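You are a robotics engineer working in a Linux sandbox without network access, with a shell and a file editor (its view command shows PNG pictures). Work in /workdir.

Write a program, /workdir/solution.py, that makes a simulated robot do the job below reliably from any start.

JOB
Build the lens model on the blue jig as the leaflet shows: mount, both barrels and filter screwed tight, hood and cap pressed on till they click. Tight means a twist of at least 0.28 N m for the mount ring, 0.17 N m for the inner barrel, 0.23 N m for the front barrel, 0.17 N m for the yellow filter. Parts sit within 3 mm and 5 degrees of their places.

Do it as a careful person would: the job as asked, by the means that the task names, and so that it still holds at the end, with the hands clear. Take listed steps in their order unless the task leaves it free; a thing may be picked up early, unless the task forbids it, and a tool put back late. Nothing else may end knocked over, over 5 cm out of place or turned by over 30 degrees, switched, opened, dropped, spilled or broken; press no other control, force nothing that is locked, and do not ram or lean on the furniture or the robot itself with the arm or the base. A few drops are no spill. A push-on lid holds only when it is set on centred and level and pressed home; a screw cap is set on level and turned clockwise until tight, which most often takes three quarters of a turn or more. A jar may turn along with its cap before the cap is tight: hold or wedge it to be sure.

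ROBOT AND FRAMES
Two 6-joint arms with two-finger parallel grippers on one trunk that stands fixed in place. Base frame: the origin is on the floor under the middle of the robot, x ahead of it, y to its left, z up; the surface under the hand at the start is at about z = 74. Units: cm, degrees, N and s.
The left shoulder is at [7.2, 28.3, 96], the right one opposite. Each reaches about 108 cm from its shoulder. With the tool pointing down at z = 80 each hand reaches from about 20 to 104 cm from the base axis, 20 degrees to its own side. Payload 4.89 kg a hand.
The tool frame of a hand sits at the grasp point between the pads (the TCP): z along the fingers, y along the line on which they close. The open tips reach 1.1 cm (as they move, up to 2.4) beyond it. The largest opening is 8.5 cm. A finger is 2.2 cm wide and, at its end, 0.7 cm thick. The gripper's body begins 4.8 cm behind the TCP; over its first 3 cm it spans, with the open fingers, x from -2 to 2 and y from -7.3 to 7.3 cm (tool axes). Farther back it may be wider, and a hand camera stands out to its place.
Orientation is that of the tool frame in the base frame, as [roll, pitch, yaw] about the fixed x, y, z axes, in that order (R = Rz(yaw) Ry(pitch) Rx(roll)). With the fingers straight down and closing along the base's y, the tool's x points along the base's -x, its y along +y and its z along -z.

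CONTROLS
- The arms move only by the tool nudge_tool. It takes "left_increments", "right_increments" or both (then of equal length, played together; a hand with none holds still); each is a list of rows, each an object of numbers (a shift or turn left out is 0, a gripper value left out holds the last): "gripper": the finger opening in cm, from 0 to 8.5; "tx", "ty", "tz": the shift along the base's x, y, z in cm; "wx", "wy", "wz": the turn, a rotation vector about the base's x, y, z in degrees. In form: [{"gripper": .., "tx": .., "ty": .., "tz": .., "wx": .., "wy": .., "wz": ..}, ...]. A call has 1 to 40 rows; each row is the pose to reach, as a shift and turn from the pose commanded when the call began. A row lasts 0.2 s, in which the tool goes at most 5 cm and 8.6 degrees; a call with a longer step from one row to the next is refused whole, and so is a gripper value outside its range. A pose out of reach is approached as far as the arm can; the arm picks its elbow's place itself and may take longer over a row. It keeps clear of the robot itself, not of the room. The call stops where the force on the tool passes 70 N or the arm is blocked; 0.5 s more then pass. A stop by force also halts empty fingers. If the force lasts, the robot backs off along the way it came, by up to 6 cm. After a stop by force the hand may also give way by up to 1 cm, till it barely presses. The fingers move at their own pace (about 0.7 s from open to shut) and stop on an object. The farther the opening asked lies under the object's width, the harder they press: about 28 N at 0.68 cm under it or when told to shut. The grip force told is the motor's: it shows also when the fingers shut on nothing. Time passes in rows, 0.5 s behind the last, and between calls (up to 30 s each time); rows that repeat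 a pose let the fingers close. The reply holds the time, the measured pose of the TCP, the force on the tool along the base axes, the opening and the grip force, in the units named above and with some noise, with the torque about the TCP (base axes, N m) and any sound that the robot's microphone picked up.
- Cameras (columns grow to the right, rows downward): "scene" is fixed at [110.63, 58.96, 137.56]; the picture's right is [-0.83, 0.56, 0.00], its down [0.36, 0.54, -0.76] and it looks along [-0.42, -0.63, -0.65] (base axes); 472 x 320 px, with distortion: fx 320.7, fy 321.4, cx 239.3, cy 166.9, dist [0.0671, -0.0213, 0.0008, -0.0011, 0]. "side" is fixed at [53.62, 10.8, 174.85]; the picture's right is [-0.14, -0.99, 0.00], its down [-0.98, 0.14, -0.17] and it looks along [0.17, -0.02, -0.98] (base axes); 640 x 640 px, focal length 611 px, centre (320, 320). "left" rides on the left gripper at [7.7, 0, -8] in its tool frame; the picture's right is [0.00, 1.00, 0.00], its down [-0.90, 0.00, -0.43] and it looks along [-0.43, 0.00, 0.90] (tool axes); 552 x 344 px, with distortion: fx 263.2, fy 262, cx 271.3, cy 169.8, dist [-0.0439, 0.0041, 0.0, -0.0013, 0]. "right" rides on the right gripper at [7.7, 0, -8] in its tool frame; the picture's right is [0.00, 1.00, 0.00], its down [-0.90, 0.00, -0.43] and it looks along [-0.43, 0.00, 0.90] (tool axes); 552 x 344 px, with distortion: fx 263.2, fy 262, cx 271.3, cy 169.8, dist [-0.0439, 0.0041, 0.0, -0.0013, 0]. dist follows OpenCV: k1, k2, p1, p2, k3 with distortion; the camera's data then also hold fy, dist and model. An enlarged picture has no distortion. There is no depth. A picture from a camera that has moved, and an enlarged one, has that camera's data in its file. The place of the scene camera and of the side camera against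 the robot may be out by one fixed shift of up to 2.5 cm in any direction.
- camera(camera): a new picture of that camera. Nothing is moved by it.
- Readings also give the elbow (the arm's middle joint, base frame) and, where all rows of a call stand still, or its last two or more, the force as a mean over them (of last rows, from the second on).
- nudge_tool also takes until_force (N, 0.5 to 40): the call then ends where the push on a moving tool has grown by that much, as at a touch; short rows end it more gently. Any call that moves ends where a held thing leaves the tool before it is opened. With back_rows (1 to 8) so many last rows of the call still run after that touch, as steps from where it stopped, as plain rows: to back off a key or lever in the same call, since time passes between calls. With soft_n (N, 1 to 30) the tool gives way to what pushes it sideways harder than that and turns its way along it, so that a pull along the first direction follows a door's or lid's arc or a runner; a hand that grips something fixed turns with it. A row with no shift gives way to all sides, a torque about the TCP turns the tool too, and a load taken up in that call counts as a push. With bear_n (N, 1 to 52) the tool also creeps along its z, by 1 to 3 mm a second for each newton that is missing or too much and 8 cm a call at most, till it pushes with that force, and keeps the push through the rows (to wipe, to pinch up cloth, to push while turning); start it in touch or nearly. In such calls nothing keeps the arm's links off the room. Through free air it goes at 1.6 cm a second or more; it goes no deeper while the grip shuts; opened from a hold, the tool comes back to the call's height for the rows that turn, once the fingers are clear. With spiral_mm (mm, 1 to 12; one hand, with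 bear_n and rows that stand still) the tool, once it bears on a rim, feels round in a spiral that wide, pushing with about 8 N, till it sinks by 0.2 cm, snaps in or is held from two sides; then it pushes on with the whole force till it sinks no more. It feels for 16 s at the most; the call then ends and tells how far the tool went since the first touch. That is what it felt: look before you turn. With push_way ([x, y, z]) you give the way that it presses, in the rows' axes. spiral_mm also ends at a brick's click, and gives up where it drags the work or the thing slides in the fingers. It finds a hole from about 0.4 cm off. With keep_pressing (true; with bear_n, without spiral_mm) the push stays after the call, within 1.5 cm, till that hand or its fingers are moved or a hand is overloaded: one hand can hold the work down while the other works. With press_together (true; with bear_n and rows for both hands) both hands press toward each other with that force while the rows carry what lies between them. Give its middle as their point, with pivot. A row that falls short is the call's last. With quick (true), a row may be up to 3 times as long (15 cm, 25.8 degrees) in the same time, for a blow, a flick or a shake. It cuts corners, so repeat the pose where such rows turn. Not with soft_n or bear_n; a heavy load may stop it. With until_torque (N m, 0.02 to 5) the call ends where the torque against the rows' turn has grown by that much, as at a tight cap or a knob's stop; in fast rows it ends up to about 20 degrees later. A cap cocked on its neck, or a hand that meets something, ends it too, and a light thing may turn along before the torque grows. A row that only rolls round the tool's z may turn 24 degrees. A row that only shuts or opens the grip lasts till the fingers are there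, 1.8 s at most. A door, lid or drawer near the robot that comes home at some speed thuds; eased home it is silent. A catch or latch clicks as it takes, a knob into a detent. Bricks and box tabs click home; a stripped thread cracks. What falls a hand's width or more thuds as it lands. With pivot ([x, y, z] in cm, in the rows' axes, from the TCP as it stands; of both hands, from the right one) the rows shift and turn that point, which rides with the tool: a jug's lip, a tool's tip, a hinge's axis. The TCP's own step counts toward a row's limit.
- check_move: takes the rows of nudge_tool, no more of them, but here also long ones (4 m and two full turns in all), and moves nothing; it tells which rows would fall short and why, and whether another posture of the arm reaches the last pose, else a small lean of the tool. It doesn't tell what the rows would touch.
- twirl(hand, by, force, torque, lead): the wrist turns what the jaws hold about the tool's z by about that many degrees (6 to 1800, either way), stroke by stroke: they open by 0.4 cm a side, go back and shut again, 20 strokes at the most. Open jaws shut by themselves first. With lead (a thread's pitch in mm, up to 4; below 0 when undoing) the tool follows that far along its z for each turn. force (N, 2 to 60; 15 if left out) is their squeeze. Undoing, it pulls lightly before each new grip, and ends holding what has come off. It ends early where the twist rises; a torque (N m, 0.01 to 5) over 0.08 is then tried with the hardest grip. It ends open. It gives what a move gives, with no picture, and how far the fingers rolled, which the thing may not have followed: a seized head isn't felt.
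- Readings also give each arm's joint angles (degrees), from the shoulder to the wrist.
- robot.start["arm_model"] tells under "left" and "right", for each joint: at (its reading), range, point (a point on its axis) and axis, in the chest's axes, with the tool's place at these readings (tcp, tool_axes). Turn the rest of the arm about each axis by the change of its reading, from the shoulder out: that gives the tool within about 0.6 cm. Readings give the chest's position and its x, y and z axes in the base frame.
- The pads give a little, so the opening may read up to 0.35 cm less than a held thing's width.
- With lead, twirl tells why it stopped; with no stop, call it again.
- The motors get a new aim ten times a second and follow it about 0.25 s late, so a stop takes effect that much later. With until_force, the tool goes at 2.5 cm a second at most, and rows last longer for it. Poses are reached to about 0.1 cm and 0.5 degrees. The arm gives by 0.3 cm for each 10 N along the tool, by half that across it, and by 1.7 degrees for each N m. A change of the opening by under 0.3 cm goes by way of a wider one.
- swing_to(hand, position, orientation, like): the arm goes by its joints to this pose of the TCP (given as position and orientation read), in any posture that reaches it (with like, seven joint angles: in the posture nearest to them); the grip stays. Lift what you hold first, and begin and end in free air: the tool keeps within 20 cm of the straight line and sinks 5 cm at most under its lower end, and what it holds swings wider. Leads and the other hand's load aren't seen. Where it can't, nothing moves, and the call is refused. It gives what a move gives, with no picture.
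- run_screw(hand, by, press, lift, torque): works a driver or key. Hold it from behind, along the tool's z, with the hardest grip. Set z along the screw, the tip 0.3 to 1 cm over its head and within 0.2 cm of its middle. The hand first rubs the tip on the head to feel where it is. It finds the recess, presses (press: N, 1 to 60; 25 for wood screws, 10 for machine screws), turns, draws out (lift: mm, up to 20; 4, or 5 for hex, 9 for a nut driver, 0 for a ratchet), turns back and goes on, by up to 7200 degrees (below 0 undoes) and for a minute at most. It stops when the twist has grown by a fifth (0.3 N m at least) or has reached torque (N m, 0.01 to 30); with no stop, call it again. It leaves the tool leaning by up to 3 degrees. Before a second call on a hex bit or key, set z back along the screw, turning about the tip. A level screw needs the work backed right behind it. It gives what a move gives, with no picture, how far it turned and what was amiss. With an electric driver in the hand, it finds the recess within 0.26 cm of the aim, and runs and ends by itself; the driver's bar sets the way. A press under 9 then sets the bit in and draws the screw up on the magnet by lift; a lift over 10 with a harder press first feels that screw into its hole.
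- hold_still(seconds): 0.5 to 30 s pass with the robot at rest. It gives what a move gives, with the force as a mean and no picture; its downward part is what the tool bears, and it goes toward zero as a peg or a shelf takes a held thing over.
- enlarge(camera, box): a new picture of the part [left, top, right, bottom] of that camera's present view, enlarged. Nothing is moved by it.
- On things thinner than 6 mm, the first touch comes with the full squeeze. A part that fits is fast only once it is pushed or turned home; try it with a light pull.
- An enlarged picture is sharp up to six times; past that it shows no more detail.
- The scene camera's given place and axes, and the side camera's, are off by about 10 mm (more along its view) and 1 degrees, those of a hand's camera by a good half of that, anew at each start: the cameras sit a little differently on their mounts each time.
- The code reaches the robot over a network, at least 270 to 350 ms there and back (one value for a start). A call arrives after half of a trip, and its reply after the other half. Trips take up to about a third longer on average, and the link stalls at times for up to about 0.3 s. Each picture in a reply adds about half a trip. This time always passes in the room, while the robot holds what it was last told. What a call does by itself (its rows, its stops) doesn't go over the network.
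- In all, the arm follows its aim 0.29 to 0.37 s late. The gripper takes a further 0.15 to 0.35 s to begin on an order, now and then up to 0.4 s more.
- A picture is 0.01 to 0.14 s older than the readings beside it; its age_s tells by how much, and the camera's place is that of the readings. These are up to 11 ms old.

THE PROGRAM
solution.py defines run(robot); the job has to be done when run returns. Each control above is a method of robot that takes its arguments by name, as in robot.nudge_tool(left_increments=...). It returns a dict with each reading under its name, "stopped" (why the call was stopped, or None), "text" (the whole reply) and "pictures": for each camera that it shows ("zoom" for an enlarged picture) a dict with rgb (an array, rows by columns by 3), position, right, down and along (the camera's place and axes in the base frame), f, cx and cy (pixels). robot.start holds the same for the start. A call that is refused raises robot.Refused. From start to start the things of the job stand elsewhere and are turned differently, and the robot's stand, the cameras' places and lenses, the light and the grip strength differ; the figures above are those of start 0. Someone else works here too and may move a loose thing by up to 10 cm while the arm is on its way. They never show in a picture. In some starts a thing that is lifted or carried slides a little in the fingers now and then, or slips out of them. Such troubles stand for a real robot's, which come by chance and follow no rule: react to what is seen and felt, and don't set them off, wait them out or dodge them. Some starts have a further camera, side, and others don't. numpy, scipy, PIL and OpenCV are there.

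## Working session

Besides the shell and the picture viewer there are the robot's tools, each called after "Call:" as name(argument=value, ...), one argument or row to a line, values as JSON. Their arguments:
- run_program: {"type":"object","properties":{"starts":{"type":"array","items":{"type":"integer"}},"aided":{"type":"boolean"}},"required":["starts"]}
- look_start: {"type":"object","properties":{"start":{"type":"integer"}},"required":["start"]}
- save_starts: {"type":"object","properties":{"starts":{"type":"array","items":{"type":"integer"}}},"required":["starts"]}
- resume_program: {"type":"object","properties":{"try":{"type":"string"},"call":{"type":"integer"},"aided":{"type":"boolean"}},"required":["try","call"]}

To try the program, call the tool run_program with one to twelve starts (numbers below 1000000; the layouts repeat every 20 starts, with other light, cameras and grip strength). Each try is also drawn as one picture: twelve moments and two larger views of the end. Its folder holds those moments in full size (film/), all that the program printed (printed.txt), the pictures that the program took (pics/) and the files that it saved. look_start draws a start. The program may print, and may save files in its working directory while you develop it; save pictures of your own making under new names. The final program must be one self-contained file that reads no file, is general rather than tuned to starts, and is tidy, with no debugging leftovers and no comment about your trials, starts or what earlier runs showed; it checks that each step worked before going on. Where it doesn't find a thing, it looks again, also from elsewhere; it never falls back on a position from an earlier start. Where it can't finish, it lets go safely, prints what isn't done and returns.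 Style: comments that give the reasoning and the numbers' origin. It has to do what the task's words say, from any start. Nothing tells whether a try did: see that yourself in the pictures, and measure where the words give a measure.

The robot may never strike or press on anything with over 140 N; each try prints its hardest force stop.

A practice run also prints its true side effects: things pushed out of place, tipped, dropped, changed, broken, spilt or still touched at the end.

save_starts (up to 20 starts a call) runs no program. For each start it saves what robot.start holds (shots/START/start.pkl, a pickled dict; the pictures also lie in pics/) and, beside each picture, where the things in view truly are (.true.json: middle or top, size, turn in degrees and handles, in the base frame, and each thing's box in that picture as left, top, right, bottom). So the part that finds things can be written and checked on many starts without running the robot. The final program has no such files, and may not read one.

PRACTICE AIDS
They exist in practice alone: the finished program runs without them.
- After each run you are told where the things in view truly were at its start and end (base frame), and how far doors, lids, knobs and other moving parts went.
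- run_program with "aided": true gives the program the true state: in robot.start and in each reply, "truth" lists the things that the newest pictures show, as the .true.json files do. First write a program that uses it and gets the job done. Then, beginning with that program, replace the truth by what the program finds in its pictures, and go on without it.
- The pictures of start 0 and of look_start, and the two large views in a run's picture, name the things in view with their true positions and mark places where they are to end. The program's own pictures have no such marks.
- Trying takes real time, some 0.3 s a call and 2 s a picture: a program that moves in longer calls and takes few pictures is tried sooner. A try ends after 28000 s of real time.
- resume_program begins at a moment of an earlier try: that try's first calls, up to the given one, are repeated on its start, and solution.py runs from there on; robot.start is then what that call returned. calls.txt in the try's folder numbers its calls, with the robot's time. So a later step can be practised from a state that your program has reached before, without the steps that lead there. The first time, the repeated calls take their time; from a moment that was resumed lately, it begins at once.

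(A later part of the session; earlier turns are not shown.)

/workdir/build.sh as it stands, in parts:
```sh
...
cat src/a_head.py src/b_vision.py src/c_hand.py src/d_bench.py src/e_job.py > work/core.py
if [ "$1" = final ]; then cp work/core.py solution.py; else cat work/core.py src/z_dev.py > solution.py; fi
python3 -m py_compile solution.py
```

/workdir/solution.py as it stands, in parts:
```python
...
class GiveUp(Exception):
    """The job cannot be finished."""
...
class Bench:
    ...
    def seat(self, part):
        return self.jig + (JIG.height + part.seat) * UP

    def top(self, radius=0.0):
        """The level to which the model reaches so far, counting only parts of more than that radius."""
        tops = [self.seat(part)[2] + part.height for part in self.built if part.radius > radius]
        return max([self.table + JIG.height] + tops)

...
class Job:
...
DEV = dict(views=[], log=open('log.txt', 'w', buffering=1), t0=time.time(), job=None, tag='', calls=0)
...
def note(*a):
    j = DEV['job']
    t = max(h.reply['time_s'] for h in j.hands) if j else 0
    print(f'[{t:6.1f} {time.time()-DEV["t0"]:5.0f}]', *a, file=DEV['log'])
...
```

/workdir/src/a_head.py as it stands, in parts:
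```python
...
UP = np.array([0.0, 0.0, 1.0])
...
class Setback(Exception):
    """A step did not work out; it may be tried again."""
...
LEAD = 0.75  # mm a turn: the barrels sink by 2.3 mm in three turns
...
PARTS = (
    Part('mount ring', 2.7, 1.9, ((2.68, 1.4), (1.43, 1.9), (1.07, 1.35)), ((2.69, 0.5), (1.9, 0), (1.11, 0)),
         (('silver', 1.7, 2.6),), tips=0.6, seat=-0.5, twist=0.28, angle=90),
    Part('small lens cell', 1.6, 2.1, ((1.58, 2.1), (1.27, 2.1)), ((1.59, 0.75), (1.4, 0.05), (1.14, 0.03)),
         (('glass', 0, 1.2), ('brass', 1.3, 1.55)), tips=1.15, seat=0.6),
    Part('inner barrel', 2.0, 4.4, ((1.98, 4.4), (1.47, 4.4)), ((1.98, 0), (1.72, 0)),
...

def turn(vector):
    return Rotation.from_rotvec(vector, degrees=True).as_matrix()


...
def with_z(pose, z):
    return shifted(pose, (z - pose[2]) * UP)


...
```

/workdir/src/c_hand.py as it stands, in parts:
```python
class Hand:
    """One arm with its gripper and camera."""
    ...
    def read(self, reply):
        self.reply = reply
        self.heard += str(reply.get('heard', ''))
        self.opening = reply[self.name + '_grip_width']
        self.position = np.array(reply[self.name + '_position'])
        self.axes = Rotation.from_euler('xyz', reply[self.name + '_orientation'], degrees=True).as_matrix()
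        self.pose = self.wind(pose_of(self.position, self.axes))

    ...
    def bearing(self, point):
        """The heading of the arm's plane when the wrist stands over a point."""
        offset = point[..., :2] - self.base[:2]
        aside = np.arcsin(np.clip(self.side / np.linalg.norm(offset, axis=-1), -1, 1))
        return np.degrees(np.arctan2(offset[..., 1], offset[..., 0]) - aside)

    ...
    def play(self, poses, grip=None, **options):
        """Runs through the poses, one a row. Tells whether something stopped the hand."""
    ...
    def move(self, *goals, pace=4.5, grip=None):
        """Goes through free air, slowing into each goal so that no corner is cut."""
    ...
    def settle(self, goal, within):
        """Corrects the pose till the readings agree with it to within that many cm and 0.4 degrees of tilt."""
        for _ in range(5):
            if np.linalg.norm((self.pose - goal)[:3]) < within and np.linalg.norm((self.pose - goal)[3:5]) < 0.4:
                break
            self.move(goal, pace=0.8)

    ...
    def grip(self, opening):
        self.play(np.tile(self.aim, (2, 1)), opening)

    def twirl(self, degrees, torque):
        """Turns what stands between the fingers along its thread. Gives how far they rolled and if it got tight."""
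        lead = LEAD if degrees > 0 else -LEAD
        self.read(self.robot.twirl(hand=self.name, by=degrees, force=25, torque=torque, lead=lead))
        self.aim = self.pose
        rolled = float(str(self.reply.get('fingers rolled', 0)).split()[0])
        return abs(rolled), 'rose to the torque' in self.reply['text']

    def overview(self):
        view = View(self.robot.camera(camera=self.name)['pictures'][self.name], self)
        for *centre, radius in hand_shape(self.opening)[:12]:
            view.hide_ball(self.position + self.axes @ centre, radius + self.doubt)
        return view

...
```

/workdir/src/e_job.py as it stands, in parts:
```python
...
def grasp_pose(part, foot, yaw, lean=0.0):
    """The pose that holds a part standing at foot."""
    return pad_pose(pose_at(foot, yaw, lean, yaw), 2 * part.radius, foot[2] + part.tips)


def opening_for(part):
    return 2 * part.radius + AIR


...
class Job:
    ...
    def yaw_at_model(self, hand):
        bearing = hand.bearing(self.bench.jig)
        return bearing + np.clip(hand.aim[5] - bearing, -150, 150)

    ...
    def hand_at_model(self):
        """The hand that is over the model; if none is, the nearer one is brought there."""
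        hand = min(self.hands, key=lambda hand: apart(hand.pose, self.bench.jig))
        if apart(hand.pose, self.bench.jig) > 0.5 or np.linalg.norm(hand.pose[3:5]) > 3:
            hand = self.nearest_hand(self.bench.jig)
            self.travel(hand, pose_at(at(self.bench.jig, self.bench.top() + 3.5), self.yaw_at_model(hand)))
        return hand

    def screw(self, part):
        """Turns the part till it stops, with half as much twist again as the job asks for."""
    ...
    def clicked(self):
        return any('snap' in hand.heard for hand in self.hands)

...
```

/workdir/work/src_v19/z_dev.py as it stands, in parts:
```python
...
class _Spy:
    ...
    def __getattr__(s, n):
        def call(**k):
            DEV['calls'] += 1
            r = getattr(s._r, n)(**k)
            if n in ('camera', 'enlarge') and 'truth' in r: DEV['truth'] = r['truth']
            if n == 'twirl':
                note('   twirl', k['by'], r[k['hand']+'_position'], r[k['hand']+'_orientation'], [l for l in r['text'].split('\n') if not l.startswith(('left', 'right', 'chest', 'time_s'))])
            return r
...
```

```bash
cd /workdir && for d in runs/017_* runs/019_* runs/016_* runs/021_*; do echo -n "$(basename $d) "; grep -E "grip 0 " $d/log.txt | sed -E 's/.* w [0-9.]+ ([0-9.]+).*/\1/' | sort -n | awk '{a[NR]=$1} END{printf "%s  | ", a[int(NR/2)]}'; done; echo; grep -n "def screw" -B12 -A22 src/e_job.py; grep -n "def twirl" -A8 src/c_hand.py
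```

```text
017_start10 30.7  | 017_start12 20.9  | 017_start19 20.7  | 017_start23 31.8  | 017_start24 29.5  | 017_start26 41.5  | 017_start27 21.7  | 017_start28 29.8  | 017_start29 32.7  | 017_start34 33.5  | 017_start40 43.8  | 017_start42 30.8  | 019_start10 30.8  | 019_start23 31.8  | 019_start28 29.5  | 019_start29 32.6  | 019_start31 36.6  | 019_start34 33.5  | 019_start40 43.4  | 019_start42 30.8  | 019_start5 26.8  | 019_start7 31.4  | 016_start11 25.4  | 016_start13 24.7  | 016_start15 37.7  | 016_start16 37.6  | 016_start17 28.8  | 016_start18 41.5  | 021_start10 30.8  | 021_start3 33.5  | 021_start5 26.8  | 
426-        if support < 0.28 or apart(seen, foot) > 0.22:
427-            raise Setback(f'the {part.name} is not seen on its seat')
428-        bench.built.append(part)
429-
430-    def hand_at_model(self):
431-        """The hand that is over the model; if none is, the nearer one is brought there."""
432-        hand = min(self.hands, key=lambda hand: apart(hand.pose, self.bench.jig))
433-        if apart(hand.pose, self.bench.jig) > 0.5 or np.linalg.norm(hand.pose[3:5]) > 3:
434-            hand = self.nearest_hand(self.bench.jig)
435-            self.travel(hand, pose_at(at(self.bench.jig, self.bench.top() + 3.5), self.yaw_at_model(hand)))
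436-        return hand
437-
438:    def screw(self, part):
439-        """Turns the part till it stops, with half as much twist again as the job asks for."""
440-        hand, torque = self.hand_at_model(), 1.5 * part.twist + 0.02
441-        for _ in range(4):
442-            pose = grasp_pose(part, self.bench.seat(part) + 0.1 * UP, self.yaw_at_model(hand))
443-            hand.move(pose, pace=1.5, grip=opening_for(part))
444-            hand.settle(pose, 0.08)
445-            rolled, tight = hand.twirl(1440, torque)
446-            self.rolled += rolled
447-            if tight:
448-                break
449-        if tight and self.rolled < 0.6 * part.angle:
450-            # Tight so soon, it sits askew on its thread and has to come off again.
451-            hand.twirl(-self.rolled - 90, 2 * torque)
452-            hand.grip(opening_for(part))
453-            tight, self.rolled = False, 0.0
454-        hand.move(with_z(hand.aim, self.bench.top() + 3.5), pace=2.0)
455-        if not tight:
456-            self.bench.built.remove(part)
457-            raise Setback(f'the {part.name} does not screw home')
458-
459-    def clicked(self):
460-        return any('snap' in hand.heard for hand in self.hands)
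107:    def twirl(self, degrees, torque):
108-        """Turns what stands between the fingers along its thread. Gives how far they rolled and if it got tight."""
109-        lead = LEAD if degrees > 0 else -LEAD
110-        self.read(self.robot.twirl(hand=self.name, by=degrees, force=25, torque=torque, lead=lead))
111-        self.aim = self.pose
112-        rolled = float(str(self.reply.get('fingers rolled', 0)).split()[0])
113-        return abs(rolled), 'rose to the torque' in self.reply['text']
114-
115-    def overview(self):
```

```bash
cd /workdir && python3 - <<'E'
import glob
files=sorted(glob.glob('src/[a-e]*.py'))
def sub(a,b):
    hit=[f for f in files if a in open(f).read()]
    assert len(hit)==1,(a,hit); s=open(hit[0]).read(); assert s.count(a)==1,a; open(hit[0],'w').write(s.replace(a,b))
s=open('src/c_hand.py').read()
i,j=s.index('    def twirl('),s.index('    def overview(')
s=s[:i]+'''    def twirl(self, degrees):
        """Runs what stands between the fingers along its thread. Gives how far they rolled and if the twist rose.

        The squeeze is light, so that the fingers slip before a backward stroke can loosen a joint below.
        """
        lead = LEAD if degrees > 0 else -LEAD
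        self.read(self.robot.twirl(hand=self.name, by=degrees, force=12, lead=lead))
        self.aim = self.pose
        return abs(float(str(self.reply.get('fingers rolled', 0)).split()[0])), 'twist' in str(self.reply['stopped'])

    def tighten(self, torque):
        """With the full grip, turns clockwise by up to half a turn. Tells whether the twist rose to the torque.

        At half a degree a row, drag adds nothing to the twist, and a stop that acts 0.3 s late adds 0.4 N m at most.
        """
        self.grip(0)
        for _ in range(9):
            lacking = max(torque - self.reply[self.name + '_torque'][2], 0.05)
            if self.play(self.aim - np.arange(1, 41)[:, None] * [0, 0, 0, 0, 0, 0.5], until_torque=lacking):
                return 'torque' in self.reply['stopped']
        return False

'''+s[j:]
open('src/c_hand.py','w').write(s)
s=open('src/e_job.py').read()
i,j=s.index('    def screw('),s.index('    def clicked(')
s=s[:i]+'''    def screw(self, part):
        """Runs the part down its thread and tightens it."""
        hand, tight = self.hand_at_model(), False

        def stand_by(yaw):
            pose = grasp_pose(part, self.bench.seat(part) + 0.1 * UP, yaw)
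            hand.grip(opening_for(part))
            hand.move(pose, pace=1.5)
            hand.settle(pose, 0.08)

        for _ in range(5):
            stand_by(self.yaw_at_model(hand))
            rolled, rose = hand.twirl(1440)
            self.rolled += rolled
            if rose and self.rolled > part.angle / 2:
                # From this roll, the wrist has half a turn to go clockwise.
                stand_by(max(self.yaw_at_model(hand), hand.bearing(self.bench.jig) + 20))
                tight = hand.tighten(TIGHT)
                if tight:
                    break
        if self.rolled < part.angle / 2:
            # It binds early, so it sits askew on its thread and has to come off again.
            hand.twirl(-self.rolled - 90)
            self.rolled = 0.0
        hand.grip(opening_for(part))
        hand.move(with_z(hand.aim, self.bench.top() + 3.5), pace=2.0)
        if not tight:
            self.bench.built.remove(part)
            raise Setback(f'the {part.name} does not screw home')

'''+s[j:]
open('src/e_job.py','w').write(s)
sub('''

def turn(vector):''','''# A part's twist passes through every joint below it, so each is taken to 1.5 times the most that any of them needs.
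TIGHT = 1.5 * max(part.twist for part in PARTS)


def turn(vector):''')
E
cat > work/exp8.py <<'E'

def _yaws(j):
    r = j.robot.camera(camera='scene')
    return [(t['name'][:6], t['yaw']) for t in r['truth'] if t['name'] in ('mount ring', 'inner barrel', 'front barrel', 'yellow filter')]
_tighten = Hand.tighten
def _tighten2(hand, torque):
    j = DEV['job']
    note('RAMP before', _yaws(j), hand.pose[5])
    r = _tighten(hand, torque)
    note('RAMP after', r, _yaws(j), hand.pose[5], hand.reply[hand.name + '_torque'], hand.reply['stopped'], hand.heard)
    if DEV['tag'] in ('front barrel', 'yellow filter'):
        y0 = hand.pose[5]; out = []
        for k in range(8):
            hand.read(j.robot.nudge_tool(**{hand.name + '_increments': [dict(wz=-0.5)] * 3}))
            out.append(f'{hand.pose[5] - y0:.1f}:{hand.reply[hand.name + "_torque"][2]:.2f}' + str(hand.reply.get('heard', '')))
        hand.aim = hand.pose
        note('RAMP', ' '.join(out), _yaws(j))
    return r
Hand.tighten = _tighten2
E
./build.sh && cat work/exp8.py >> solution.py && python3 -m py_compile solution.py; sed -n '/^PARTS/,/^def turn/p' src/a_head.py | tail -8
```

```text
    Part('hood cap', 2.85, 1.3, ((2.83, 1.3),), ((2.83, 0.4), (2.5, 0)),
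         (('orange', 0, 2.7),), tips=0.6, seat=11.1, travel=0.15, clicks=True),
)
# A part's twist passes through every joint below it, so each is taken to 1.5 times the most that any of them needs.
TIGHT = 1.5 * max(part.twist for part in PARTS)


def turn(vector):
```

Call:
run_program(
  starts=[12,19,26,40],
  aided=true,
)

```text
start 12: the program ran to its end; ended at 2960 s after 726 calls; force stops 0; side effects: none; picture: runs/022_start12/film.png
truly, at the start (base frame, cm): small lens cell middle [77.2, -22.1, 75.1], turned 80.0 degrees; scale ring middle [69.9, -32.8, 74.5], turned -135.0 degrees; ribbed focus ring middle [78.6, 11.2, 74.9], turned -6.0 degrees; aperture ring middle [57.9, -24.4, 74.5], turned -39.0 degrees; iris unit middle [86.6, 20.7, 74.8], turned 2.0 degrees; large lens cell middle [71.3, 5.4, 74.8], turned -12.0 degrees; mount ring middle [65.3, -14.8, 74.9], turned -67.0 degrees; inner barrel middle [96.8, -8.7, 76.2], turned 24.0 degrees; front barrel middle [91.7, -17.7, 75.7], turned -111.0 degrees; yellow filter middle [95.4, 3.0, 74.6], turned 44.0 degrees; lens hood middle [60.1, 9.6, 75.4], turned 80.0 degrees; hood cap middle [80.8, -11.7, 74.7], turned 141.0 degrees
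truly, at the end (base frame, cm): small lens cell middle [77.2, -22.1, 75.1], turned 80.0 degrees; scale ring middle [69.9, -32.8, 74.5], turned -135.0 degrees; ribbed focus ring middle [78.6, 11.2, 74.9], turned -6.0 degrees; aperture ring middle [57.9, -24.4, 74.5], turned -39.0 degrees; iris unit middle [86.6, 20.7, 74.8], turned 2.0 degrees; large lens cell middle [71.3, 5.4, 74.8], turned -12.0 degrees; mount ring middle [83.0, 0.0, 76.4], turned -156.0 degrees; inner barrel middle [96.8, -8.7, 76.2], turned 24.0 degrees; front barrel middle [91.7, -17.7, 75.7], turned -111.0 degrees; yellow filter middle [95.4, 3.0, 74.6], turned 44.0 degrees; lens hood middle [60.1, 9.6, 75.4], turned 80.0 degrees; hood cap middle [80.8, -11.7, 74.7], turned 141.0 degrees
the mount ring does not screw home
the mount ring does not screw home
the mount ring does not screw home
the mount ring does not screw home
the mount ring does not screw home
the mount ring does not screw home
the mount ring does not screw home
the mount ring does not screw home
the mount ring does not screw home
the mount ring does not screw home
the mount ring does not screw home
the mount ring does not screw home
Giving up: no success in 12 goes. Not done: mount ring, small lens cell, inner barrel, scale ring, focus ring, aperture ring, iris unit, large lens cell, front barrel, yellow filter, lens hood, hood cap

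start 19: the program ran to its end; ended at 3428 s after 853 calls; force stops 0; side effects: none; picture: runs/022_start19/film.png
truly, at the start (base frame, cm): small lens cell middle [71.3, 5.1, 75.1], turned -83.0 degrees; scale ring middle [66.8, -13.9, 74.5], turned 49.0 degrees; ribbed focus ring middle [86.6, 13.6, 74.9], turned -144.0 degrees; aperture ring middle [79.3, -26.5, 74.5], turned -38.0 degrees; iris unit middle [79.1, 12.4, 74.8], turned -74.0 degrees; large lens cell middle [88.1, -6.9, 74.8], turned 130.0 degrees; mount ring middle [68.4, 19.2, 74.9], turned 46.0 degrees; inner barrel middle [61.1, 29.1, 76.2], turned -171.0 degrees; front barrel middle [75.3, -6.1, 75.7], turned 3.0 degrees; yellow filter middle [59.2, 8.7, 74.6], turned -134.0 degrees; lens hood middle [81.2, 28.7, 75.4], turned -23.0 degrees; hood cap middle [57.6, -19.7, 74.7], turned 59.0 degrees
truly, at the end (base frame, cm): small lens cell middle [71.3, 5.1, 75.1], turned -83.0 degrees; scale ring middle [66.8, -13.9, 74.5], turned 49.0 degrees; ribbed focus ring middle [86.6, 13.6, 74.9], turned -144.0 degrees; aperture ring middle [79.3, -26.5, 74.5], turned -38.0 degrees; iris unit middle [79.1, 12.4, 74.8], turned -74.0 degrees; large lens cell middle [88.1, -6.9, 74.8], turned 130.0 degrees; mount ring middle [78.0, 5.0, 76.4], turned -44.0 degrees; inner barrel middle [61.1, 29.1, 76.2], turned -171.0 degrees; front barrel middle [75.3, -6.1, 75.7], turned 3.0 degrees; yellow filter middle [59.2, 8.7, 74.6], turned -134.0 degrees; lens hood middle [81.2, 28.7, 75.4], turned -23.0 degrees; hood cap middle [57.6, -19.7, 74.7], turned 59.0 degrees
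the mount ring does not screw home
the mount ring does not screw home
the mount ring does not screw home
the mount ring does not screw home
the mount ring does not screw home
the mount ring does not screw home
the mount ring does not screw home
the mount ring does not screw home
the mount ring does not screw home
the mount ring does not screw home
the mount ring does not screw home
the mount ring does not screw home
Giving up: no success in 12 goes. Not done: mount ring, small lens cell, inner barrel, scale ring, focus ring, aperture ring, iris unit, large lens cell, front barrel, yellow filter, lens hood, hood cap

start 26: the program ran to its end; ended at 4112 s after 920 calls; force stops 0; side effects: none; picture: runs/022_start26/film.png
truly, at the start (base frame, cm): small lens cell middle [82.1, -10.2, 75.1], turned -119.0 degrees; scale ring middle [66.7, 19.7, 74.5], turned 97.0 degrees; ribbed focus ring middle [81.6, 32.7, 74.9], turned -120.0 degrees; aperture ring middle [71.0, 6.4, 74.5], turned -140.0 degrees; iris unit middle [90.9, 33.6, 74.8], turned 105.0 degrees; large lens cell middle [78.7, 25.0, 74.8], turned 158.0 degrees; mount ring middle [65.6, 38.0, 74.9], turned -55.0 degrees; inner barrel middle [94.8, 46.3, 76.2], turned 65.0 degrees; front barrel middle [93.1, 10.8, 75.7], turned 162.0 degrees; yellow filter middle [67.8, -10.0, 74.6], turned 107.0 degrees; lens hood middle [77.4, 46.2, 75.4], turned 177.0 degrees; hood cap middle [95.8, -4.1, 74.7], turned 39.0 degrees
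truly, at the end (base frame, cm): small lens cell middle [82.1, -10.2, 75.1], turned -119.0 degrees; scale ring middle [66.7, 19.7, 74.5], turned 97.0 degrees; ribbed focus ring middle [81.6, 32.7, 74.9], turned -120.0 degrees; aperture ring middle [71.0, 6.4, 74.5], turned -140.0 degrees; iris unit middle [90.9, 33.6, 74.8], turned 105.0 degrees; large lens cell middle [78.7, 25.0, 74.8], turned 158.0 degrees; mount ring middle [83.0, 15.0, 76.4], turned -141.0 degrees; inner barrel middle [94.8, 46.3, 76.2], turned 65.0 degrees; front barrel middle [93.1, 10.8, 75.7], turned 162.0 degrees; yellow filter middle [67.8, -10.0, 74.6], turned 107.0 degrees; lens hood middle [77.4, 46.2, 75.4], turned 177.0 degrees; hood cap middle [95.8, -4.1, 74.7], turned 39.0 degrees
the mount ring does not screw home
the mount ring does not screw home
the mount ring does not screw home
the mount ring does not screw home
the mount ring does not screw home
the mount ring does not screw home
the mount ring does not screw home
the mount ring does not screw home
the mount ring does not screw home
the mount ring does not screw home
the mount ring does not screw home
the mount ring does not screw home
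Giving up: no success in 12 goes. Not done: mount ring, small lens cell, inner barrel, scale ring, focus ring, aperture ring, iris unit, large lens cell, front barrel, yellow filter, lens hood, hood cap

start 40: the program ran to its end; ended at 3902 s after 841 calls; force stops 0; side effects: none; picture: runs/022_start40/film.png
truly, at the start (base frame, cm): small lens cell middle [87.2, -22.6, 75.1], turned -130.0 degrees; scale ring middle [90.6, 9.2, 74.5], turned 117.0 degrees; ribbed focus ring middle [74.8, 19.0, 74.9], turned -31.0 degrees; aperture ring middle [79.4, -17.3, 74.5], turned 56.0 degrees; iris unit middle [72.8, -4.1, 74.8], turned 110.0 degrees; large lens cell middle [66.3, -7.3, 74.8], turned 44.0 degrees; mount ring middle [84.7, 37.7, 74.9], turned 101.0 degrees; inner barrel middle [92.6, 19.8, 76.2], turned -64.0 degrees; front barrel middle [90.6, -7.0, 75.7], turned 125.0 degrees; yellow filter middle [57.0, -8.0, 74.6], turned -86.0 degrees; lens hood middle [74.3, 39.7, 75.4], turned 100.0 degrees; hood cap middle [66.7, 5.1, 74.7], turned -96.0 degrees
truly, at the end (base frame, cm): small lens cell middle [87.2, -22.6, 75.1], turned -130.0 degrees; scale ring middle [90.6, 9.2, 74.5], turned 117.0 degrees; ribbed focus ring middle [74.8, 19.0, 74.9], turned -31.0 degrees; aperture ring middle [79.4, -17.3, 74.5], turned 56.0 degrees; iris unit middle [72.8, -4.1, 74.8], turned 110.0 degrees; large lens cell middle [66.3, -7.3, 74.8], turned 44.0 degrees; mount ring middle [78.0, 5.0, 76.4], turned 13.0 degrees; inner barrel middle [92.6, 19.8, 76.2], turned -64.0 degrees; front barrel middle [90.6, -7.0, 75.7], turned 125.0 degrees; yellow filter middle [57.0, -8.0, 74.6], turned -86.0 degrees; lens hood middle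 [74.3, 39.7, 75.4], turned 100.0 degrees; hood cap middle [66.7, 5.1, 74.7], turned -96.0 degrees
the mount ring does not screw home
the mount ring does not screw home
the mount ring does not screw home
the mount ring does not screw home
the mount ring does not screw home
the mount ring does not screw home
the mount ring does not screw home
the mount ring does not screw home
the mount ring does not screw home
the mount ring does not screw home
the mount ring does not screw home
the mount ring does not screw home
Giving up: no success in 12 goes. Not done: mount ring, small lens cell, inner barrel, scale ring, focus ring, aperture ring, iris unit, large lens cell, front barrel, yellow filter, lens hood, hood cap
```

```bash
cd /workdir; for s in 12 26; do echo == $s; grep -E "RAMP|twirl|until_torque" runs/022_start$s/log.txt | cut -c1-400 | head -12; done; grep -n twirl runs/022_start12/calls.txt | head -3;  grep -n twirl runs/022_start26/calls.txt | head -3
```

```text
== 12
[ 145.0   138]    twirl 1440 [83.01, -0.07, 78.08] [-180.0, 0.0, -83.3] ['fingers rolled: 130.0', 'strokes: 4', 'stopped: it turns too hard, or the strokes slip, at about 0.53 N m']
[ 172.0   153]    twirl 1440 [82.98, 0.04, 78.12] [179.9, 0.0, -59.8] ['fingers rolled: 19.0', 'strokes: 3', 'stopped: it turns too hard, or the strokes slip, at about 0.49 N m']
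[ 195.7   167]    twirl 1440 [82.99, 0.05, 78.14] [180.0, -0.1, -84.4] ['fingers rolled: 26.0', 'strokes: 3', 'stopped: it turns too hard, or the strokes slip, at about 0.54 N m']
[ 219.0   181]    twirl 1440 [83.02, 0.02, 78.21] [-179.9, 0.0, -125.7] ['fingers rolled: 42.0', 'strokes: 3', 'stopped: it turns too hard, or the strokes slip, at about 0.52 N m']
[ 242.7   194]    twirl 1440 [83.03, 0.01, 78.13] [-179.9, 0.0, -149.9] ['fingers rolled: 26.0', 'strokes: 3', 'stopped: it turns too hard, or the strokes slip, at about 0.56 N m']
[ 425.8   334]    twirl 1440 [83.01, 0.06, 78.14] [180.0, 0.1, -99.8] ['fingers rolled: 35.0', 'strokes: 3', 'stopped: it turns too hard, or the strokes slip, at about 0.53 N m']
[ 449.8   350]    twirl 1440 [83.02, -0.01, 78.21] [-179.9, 0.0, -125.2] ['fingers rolled: 26.0', 'strokes: 3', 'stopped: it turns too hard, or the strokes slip, at about 0.56 N m']
[ 473.3   365]    twirl 1440 [83.08, 0.02, 78.17] [-179.8, 0.0, -149.1] ['fingers rolled: 26.0', 'strokes: 3', 'stopped: it turns too hard, or the strokes slip, at about 0.58 N m']
[ 500.4   380]    twirl 1440 [83.01, -0.02, 78.19] [179.9, 0.2, -173.7] ['fingers rolled: 26.0', 'strokes: 3', 'stopped: it turns too hard, or the strokes slip, at about 0.54 N m']
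[ 523.2   394]    twirl 1440 [82.97, -0.02, 78.14] [-179.9, 0.2, 144.7] ['fingers rolled: 42.0', 'strokes: 3', 'stopped: it turns too hard, or the strokes slip, at about 0.52 N m']
[ 648.4   486]    twirl 1440 [82.99, -0.0, 78.15] [-179.9, 0.0, -99.5] ['fingers rolled: 36.0', 'strokes: 3', 'stopped: it turns too hard, or the strokes slip, at about 0.54 N m']
[ 671.8   498]    twirl 1440 [83.01, 0.02, 78.19] [-179.8, 0.0, -124.2] ['fingers rolled: 25.0', 'strokes: 3', 'stopped: it turns too hard, or the strokes slip, at about 0.57 N m']
== 26
[ 155.4   152]    twirl 1440 [82.95, 14.95, 78.19] [-179.8, 0.0, -135.4] ['fingers rolled: 132.0', 'strokes: 5', 'stopped: it turns too hard, or the strokes slip, at about 1.01 N m']
[ 191.5   171]    twirl 1440 [83.0, 14.95, 78.15] [-179.7, -0.1, -91.5] ['fingers rolled: 7.0', 'strokes: 4', 'stopped: it turns too hard, or the strokes slip, at about 1.01 N m']
[ 223.4   191]    twirl 1440 [82.96, 15.03, 78.26] [-179.8, -0.1, -58.9] ['fingers rolled: 26.0', 'strokes: 4', 'stopped: it turns too hard, or the strokes slip, at about 0.92 N m']
[ 256.1   208]    twirl 1440 [82.98, 15.03, 78.18] [179.8, 0.2, -45.3] ['fingers rolled: 25.0', 'strokes: 4', 'stopped: it turns too hard, or the strokes slip, at about 1.02 N m']
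[ 288.2   223]    twirl 1440 [82.91, 15.07, 78.12] [179.9, 0.0, -44.7] ['fingers rolled: 17.0', 'strokes: 4', 'stopped: it turns too hard, or the strokes slip, at about 1.01 N m']
[ 518.9   400]    twirl 1440 [82.96, 15.09, 78.14] [-179.7, 0.2, -78.7] ['fingers rolled: 11.0', 'strokes: 4', 'stopped: it turns too hard, or the strokes slip, at about 0.99 N m']
[ 551.9   420]    twirl 1440 [83.0, 14.97, 78.18] [-179.8, -0.2, -50.1] ['fingers rolled: 25.0', 'strokes: 4', 'stopped: it turns too hard, or the strokes slip, at about 1.02 N m']
[ 584.2   438]    twirl 1440 [82.96, 15.08, 78.19] [180.0, -0.1, -52.2] ['fingers rolled: 20.0', 'strokes: 4', 'stopped: it turns too hard, or the strokes slip, at about 1.02 N m']
[ 615.9   455]    twirl 1440 [82.99, 15.02, 78.17] [-179.9, 0.0, -52.3] ['fingers rolled: 20.0', 'strokes: 4', 'stopped: it turns too hard, or the strokes slip, at about 1.03 N m']
[ 646.8   473]    twirl 1440 [82.91, 15.1, 78.21] [-179.8, -0.1, -52.4] ['fingers rolled: 20.0', 'strokes: 4', 'stopped: it turns too hard, or the strokes slip, at about 1.04 N m']
[ 871.3   647]    twirl 1440 [82.98, 15.07, 78.11] [-179.8, 0.0, -75.4] ['fingers rolled: 15.0', 'strokes: 4', 'stopped: it turns too hard, or the strokes slip, at about 1.05 N m']
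[ 902.5   663]    twirl 1440 [82.94, 15.01, 78.2] [-179.8, -0.1, -44.2] ['fingers rolled: 20.0', 'strokes: 4', 'stopped: it turns too hard, or the strokes slip, at about 1.02 N m']
60:60 169.5 s twirl
63:63 193.2 s twirl
66:66 216.6 s twirl
63:63 188.5 s twirl
66:66 220.4 s twirl
69:69 252.6 s twirl
```

```bash
cd /workdir && python3 - <<'E'
s=open('src/c_hand.py').read()
i,j=s.index('    def twirl('),s.index('    def tighten(')
s=s[:i]+'''    def twirl(self, degrees, torque=0.08):
        """Runs what stands between the fingers along its thread. Gives how far they rolled and if the twist rose.

        Up to 0.08 N m the robot keeps to a light squeeze, which slips before a back stroke can loosen a joint below.
        """
        lead = LEAD if degrees > 0 else -LEAD
        self.read(self.robot.twirl(hand=self.name, by=degrees, force=12, torque=torque, lead=lead))
        self.aim = self.pose
        return abs(float(str(self.reply.get('fingers rolled', 0)).split()[0])), bool(self.reply['stopped'])

'''+s[j:]
open('src/c_hand.py','w').write(s)
s=open('src/z_dev.py').read()
s=s.replace("note('   twirl', k['by'],","note('   twirl', k['by'], bool(r['stopped']),")
open('src/z_dev.py','w').write(s)
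E
cat >> work/exp8.py <<'E'
_screw = Job.screw
def _screw2(j, part):
    try: _screw(j, part)
    except Setback as e: raise GiveUp(e)
    if part.name == 'yellow filter': raise GiveUp('experiment over')
Job.screw = _screw2
E
./build.sh && cat work/exp8.py >> solution.py && python3 -m py_compile solution.py
```

```text
(no output)
```

Call:
run_program(
  starts=[12,19,26,40],
  aided=true,
)

```text
start 12: the program ran to its end; ended at 1209 s after 436 calls; force stops 0; side effects: none; picture: runs/023_start12/film.png
truly, at the start (base frame, cm): small lens cell middle [77.2, -22.1, 75.1], turned 80.0 degrees; scale ring middle [69.9, -32.8, 74.5], turned -135.0 degrees; ribbed focus ring middle [78.6, 11.2, 74.9], turned -6.0 degrees; aperture ring middle [57.9, -24.4, 74.5], turned -39.0 degrees; iris unit middle [86.6, 20.7, 74.8], turned 2.0 degrees; large lens cell middle [71.3, 5.4, 74.8], turned -12.0 degrees; mount ring middle [65.3, -14.8, 74.9], turned -67.0 degrees; inner barrel middle [96.8, -8.7, 76.2], turned 24.0 degrees; front barrel middle [91.7, -17.7, 75.7], turned -111.0 degrees; yellow filter middle [95.4, 3.0, 74.6], turned 44.0 degrees; lens hood middle [60.1, 9.6, 75.4], turned 80.0 degrees; hood cap middle [80.8, -11.7, 74.7], turned 141.0 degrees
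truly, at the end (base frame, cm): small lens cell middle [83.0, 0.0, 77.6], turned 80.0 degrees; scale ring middle [83.0, 0.0, 77.4], turned -138.0 degrees; ribbed focus ring middle [83.0, 0.0, 78.8], turned -6.0 degrees; aperture ring middle [83.0, 0.0, 80.2], turned -40.0 degrees; iris unit middle [83.0, 0.0, 81.5], turned -16.0 degrees; large lens cell middle [83.0, -0.1, 82.7], turned -89.0 degrees; mount ring middle [83.0, 0.0, 76.4], turned -131.0 degrees; inner barrel middle [83.0, 0.0, 79.1], turned 24.0 degrees; front barrel middle [83.0, 0.0, 82.5], turned 171.0 degrees; yellow filter middle [83.0, 0.0, 84.5], turned 18.0 degrees; lens hood middle [60.1, 9.6, 75.4], turned 80.0 degrees; hood cap middle [80.8, -11.7, 74.7], turned 141.0 degrees
the left hand did not get through (stopped in row 10 (left hand): the held thing left the tool; the commanded pose is now the measured one)
the left hand did not get through (stopped in row 7 (left hand): the held thing left the tool; the commanded pose is now the measured one)
the left hand did not get through (stopped in row 8 (left hand): the held thing left the tool; the commanded pose is now the measured one)
the yellow filter has shifted in the fingers
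Giving up: experiment over. Not done: yellow filter, lens hood, hood cap

start 19: the program ran to its end; ended at 958 s after 305 calls; force stops 0; side effects: none; picture: runs/023_start19/film.png
truly, at the start (base frame, cm): small lens cell middle [71.3, 5.1, 75.1], turned -83.0 degrees; scale ring middle [66.8, -13.9, 74.5], turned 49.0 degrees; ribbed focus ring middle [86.6, 13.6, 74.9], turned -144.0 degrees; aperture ring middle [79.3, -26.5, 74.5], turned -38.0 degrees; iris unit middle [79.1, 12.4, 74.8], turned -74.0 degrees; large lens cell middle [88.1, -6.9, 74.8], turned 130.0 degrees; mount ring middle [68.4, 19.2, 74.9], turned 46.0 degrees; inner barrel middle [61.1, 29.1, 76.2], turned -171.0 degrees; front barrel middle [75.3, -6.1, 75.7], turned 3.0 degrees; yellow filter middle [59.2, 8.7, 74.6], turned -134.0 degrees; lens hood middle [81.2, 28.7, 75.4], turned -23.0 degrees; hood cap middle [57.6, -19.7, 74.7], turned 59.0 degrees
truly, at the end (base frame, cm): small lens cell middle [78.0, 5.0, 77.6], turned -83.0 degrees; scale ring middle [78.0, 5.0, 77.4], turned 49.0 degrees; ribbed focus ring middle [78.0, 5.0, 78.8], turned -145.0 degrees; aperture ring middle [78.0, 5.0, 80.2], turned -38.0 degrees; iris unit middle [78.0, 5.0, 81.5], turned -104.0 degrees; large lens cell middle [78.1, 4.9, 82.7], turned 47.0 degrees; mount ring middle [78.0, 5.0, 76.4], turned -44.0 degrees; inner barrel middle [78.0, 5.0, 79.1], turned -171.0 degrees; front barrel middle [78.0, 5.0, 82.5], turned -79.0 degrees; yellow filter middle [78.0, 5.0, 84.5], turned -160.0 degrees; lens hood middle [81.2, 28.7, 75.4], turned -23.0 degrees; hood cap middle [57.6, -19.7, 74.7], turned 59.0 degrees
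the left hand did not get through (stopped in row 9 (left hand): the held thing left the tool; the commanded pose is now the measured one)
Giving up: experiment over. Not done: yellow filter, lens hood, hood cap

start 26: the program ran to its end; ended at 1044 s after 365 calls; force stops 0; side effects: none; picture: runs/023_start26/film.png
truly, at the start (base frame, cm): small lens cell middle [82.1, -10.2, 75.1], turned -119.0 degrees; scale ring middle [66.7, 19.7, 74.5], turned 97.0 degrees; ribbed focus ring middle [81.6, 32.7, 74.9], turned -120.0 degrees; aperture ring middle [71.0, 6.4, 74.5], turned -140.0 degrees; iris unit middle [90.9, 33.6, 74.8], turned 105.0 degrees; large lens cell middle [78.7, 25.0, 74.8], turned 158.0 degrees; mount ring middle [65.6, 38.0, 74.9], turned -55.0 degrees; inner barrel middle [94.8, 46.3, 76.2], turned 65.0 degrees; front barrel middle [93.1, 10.8, 75.7], turned 162.0 degrees; yellow filter middle [67.8, -10.0, 74.6], turned 107.0 degrees; lens hood middle [77.4, 46.2, 75.4], turned 177.0 degrees; hood cap middle [95.8, -4.1, 74.7], turned 39.0 degrees
truly, at the end (base frame, cm): small lens cell middle [83.0, 15.0, 77.6], turned -119.0 degrees; scale ring middle [83.0, 15.0, 77.4], turned 97.0 degrees; ribbed focus ring middle [83.1, 15.0, 78.8], turned -120.0 degrees; aperture ring middle [83.0, 14.9, 80.2], turned -141.0 degrees; iris unit middle [83.0, 15.0, 81.5], turned 89.0 degrees; large lens cell middle [83.0, 15.0, 82.7], turned 107.0 degrees; mount ring middle [83.0, 15.0, 76.4], turned -145.0 degrees; inner barrel middle [83.0, 15.0, 79.1], turned 65.0 degrees; front barrel middle [83.0, 15.0, 82.5], turned 87.0 degrees; yellow filter middle [83.0, 15.0, 84.5], turned 94.0 degrees; lens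 hood middle [77.4, 46.2, 75.4], turned 177.0 degrees; hood cap middle [95.8, -4.1, 74.7], turned 39.0 degrees
the fingers missed the aperture ring
the left hand did not get through (stopped in row 9 (left hand): the held thing left the tool; the commanded pose is now the measured one)
Giving up: experiment over. Not done: yellow filter, lens hood, hood cap

start 40: the program ran to its end; ended at 954 s after 313 calls; force stops 0; side effects: none; picture: runs/023_start40/film.png
truly, at the start (base frame, cm): small lens cell middle [87.2, -22.6, 75.1], turned -130.0 degrees; scale ring middle [90.6, 9.2, 74.5], turned 117.0 degrees; ribbed focus ring middle [74.8, 19.0, 74.9], turned -31.0 degrees; aperture ring middle [79.4, -17.3, 74.5], turned 56.0 degrees; iris unit middle [72.8, -4.1, 74.8], turned 110.0 degrees; large lens cell middle [66.3, -7.3, 74.8], turned 44.0 degrees; mount ring middle [84.7, 37.7, 74.9], turned 101.0 degrees; inner barrel middle [92.6, 19.8, 76.2], turned -64.0 degrees; front barrel middle [90.6, -7.0, 75.7], turned 125.0 degrees; yellow filter middle [57.0, -8.0, 74.6], turned -86.0 degrees; lens hood middle [74.3, 39.7, 75.4], turned 100.0 degrees; hood cap middle [66.7, 5.1, 74.7], turned -96.0 degrees
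truly, at the end (base frame, cm): small lens cell middle [78.1, 5.0, 77.6], turned -130.0 degrees; scale ring middle [78.0, 4.9, 77.4], turned 117.0 degrees; ribbed focus ring middle [78.0, 5.0, 78.8], turned -32.0 degrees; aperture ring middle [78.0, 5.0, 80.2], turned 56.0 degrees; iris unit middle [78.0, 5.0, 81.5], turned 95.0 degrees; large lens cell middle [78.0, 5.0, 82.7], turned -10.0 degrees; mount ring middle [78.0, 5.0, 76.4], turned 7.0 degrees; inner barrel middle [78.0, 5.0, 79.1], turned -64.0 degrees; front barrel middle [78.0, 5.0, 82.5], turned 49.0 degrees; yellow filter middle [78.0, 5.0, 84.5], turned -108.0 degrees; lens hood middle [74.3, 39.7, 75.4], turned 100.0 degrees; hood cap middle [66.7, 5.1, 74.7], turned -96.0 degrees
the left hand did not get through (stopped in row 10 (left hand): the held thing left the tool; the commanded pose is now the measured one)
Giving up: experiment over. Not done: yellow filter, lens hood, hood cap
```

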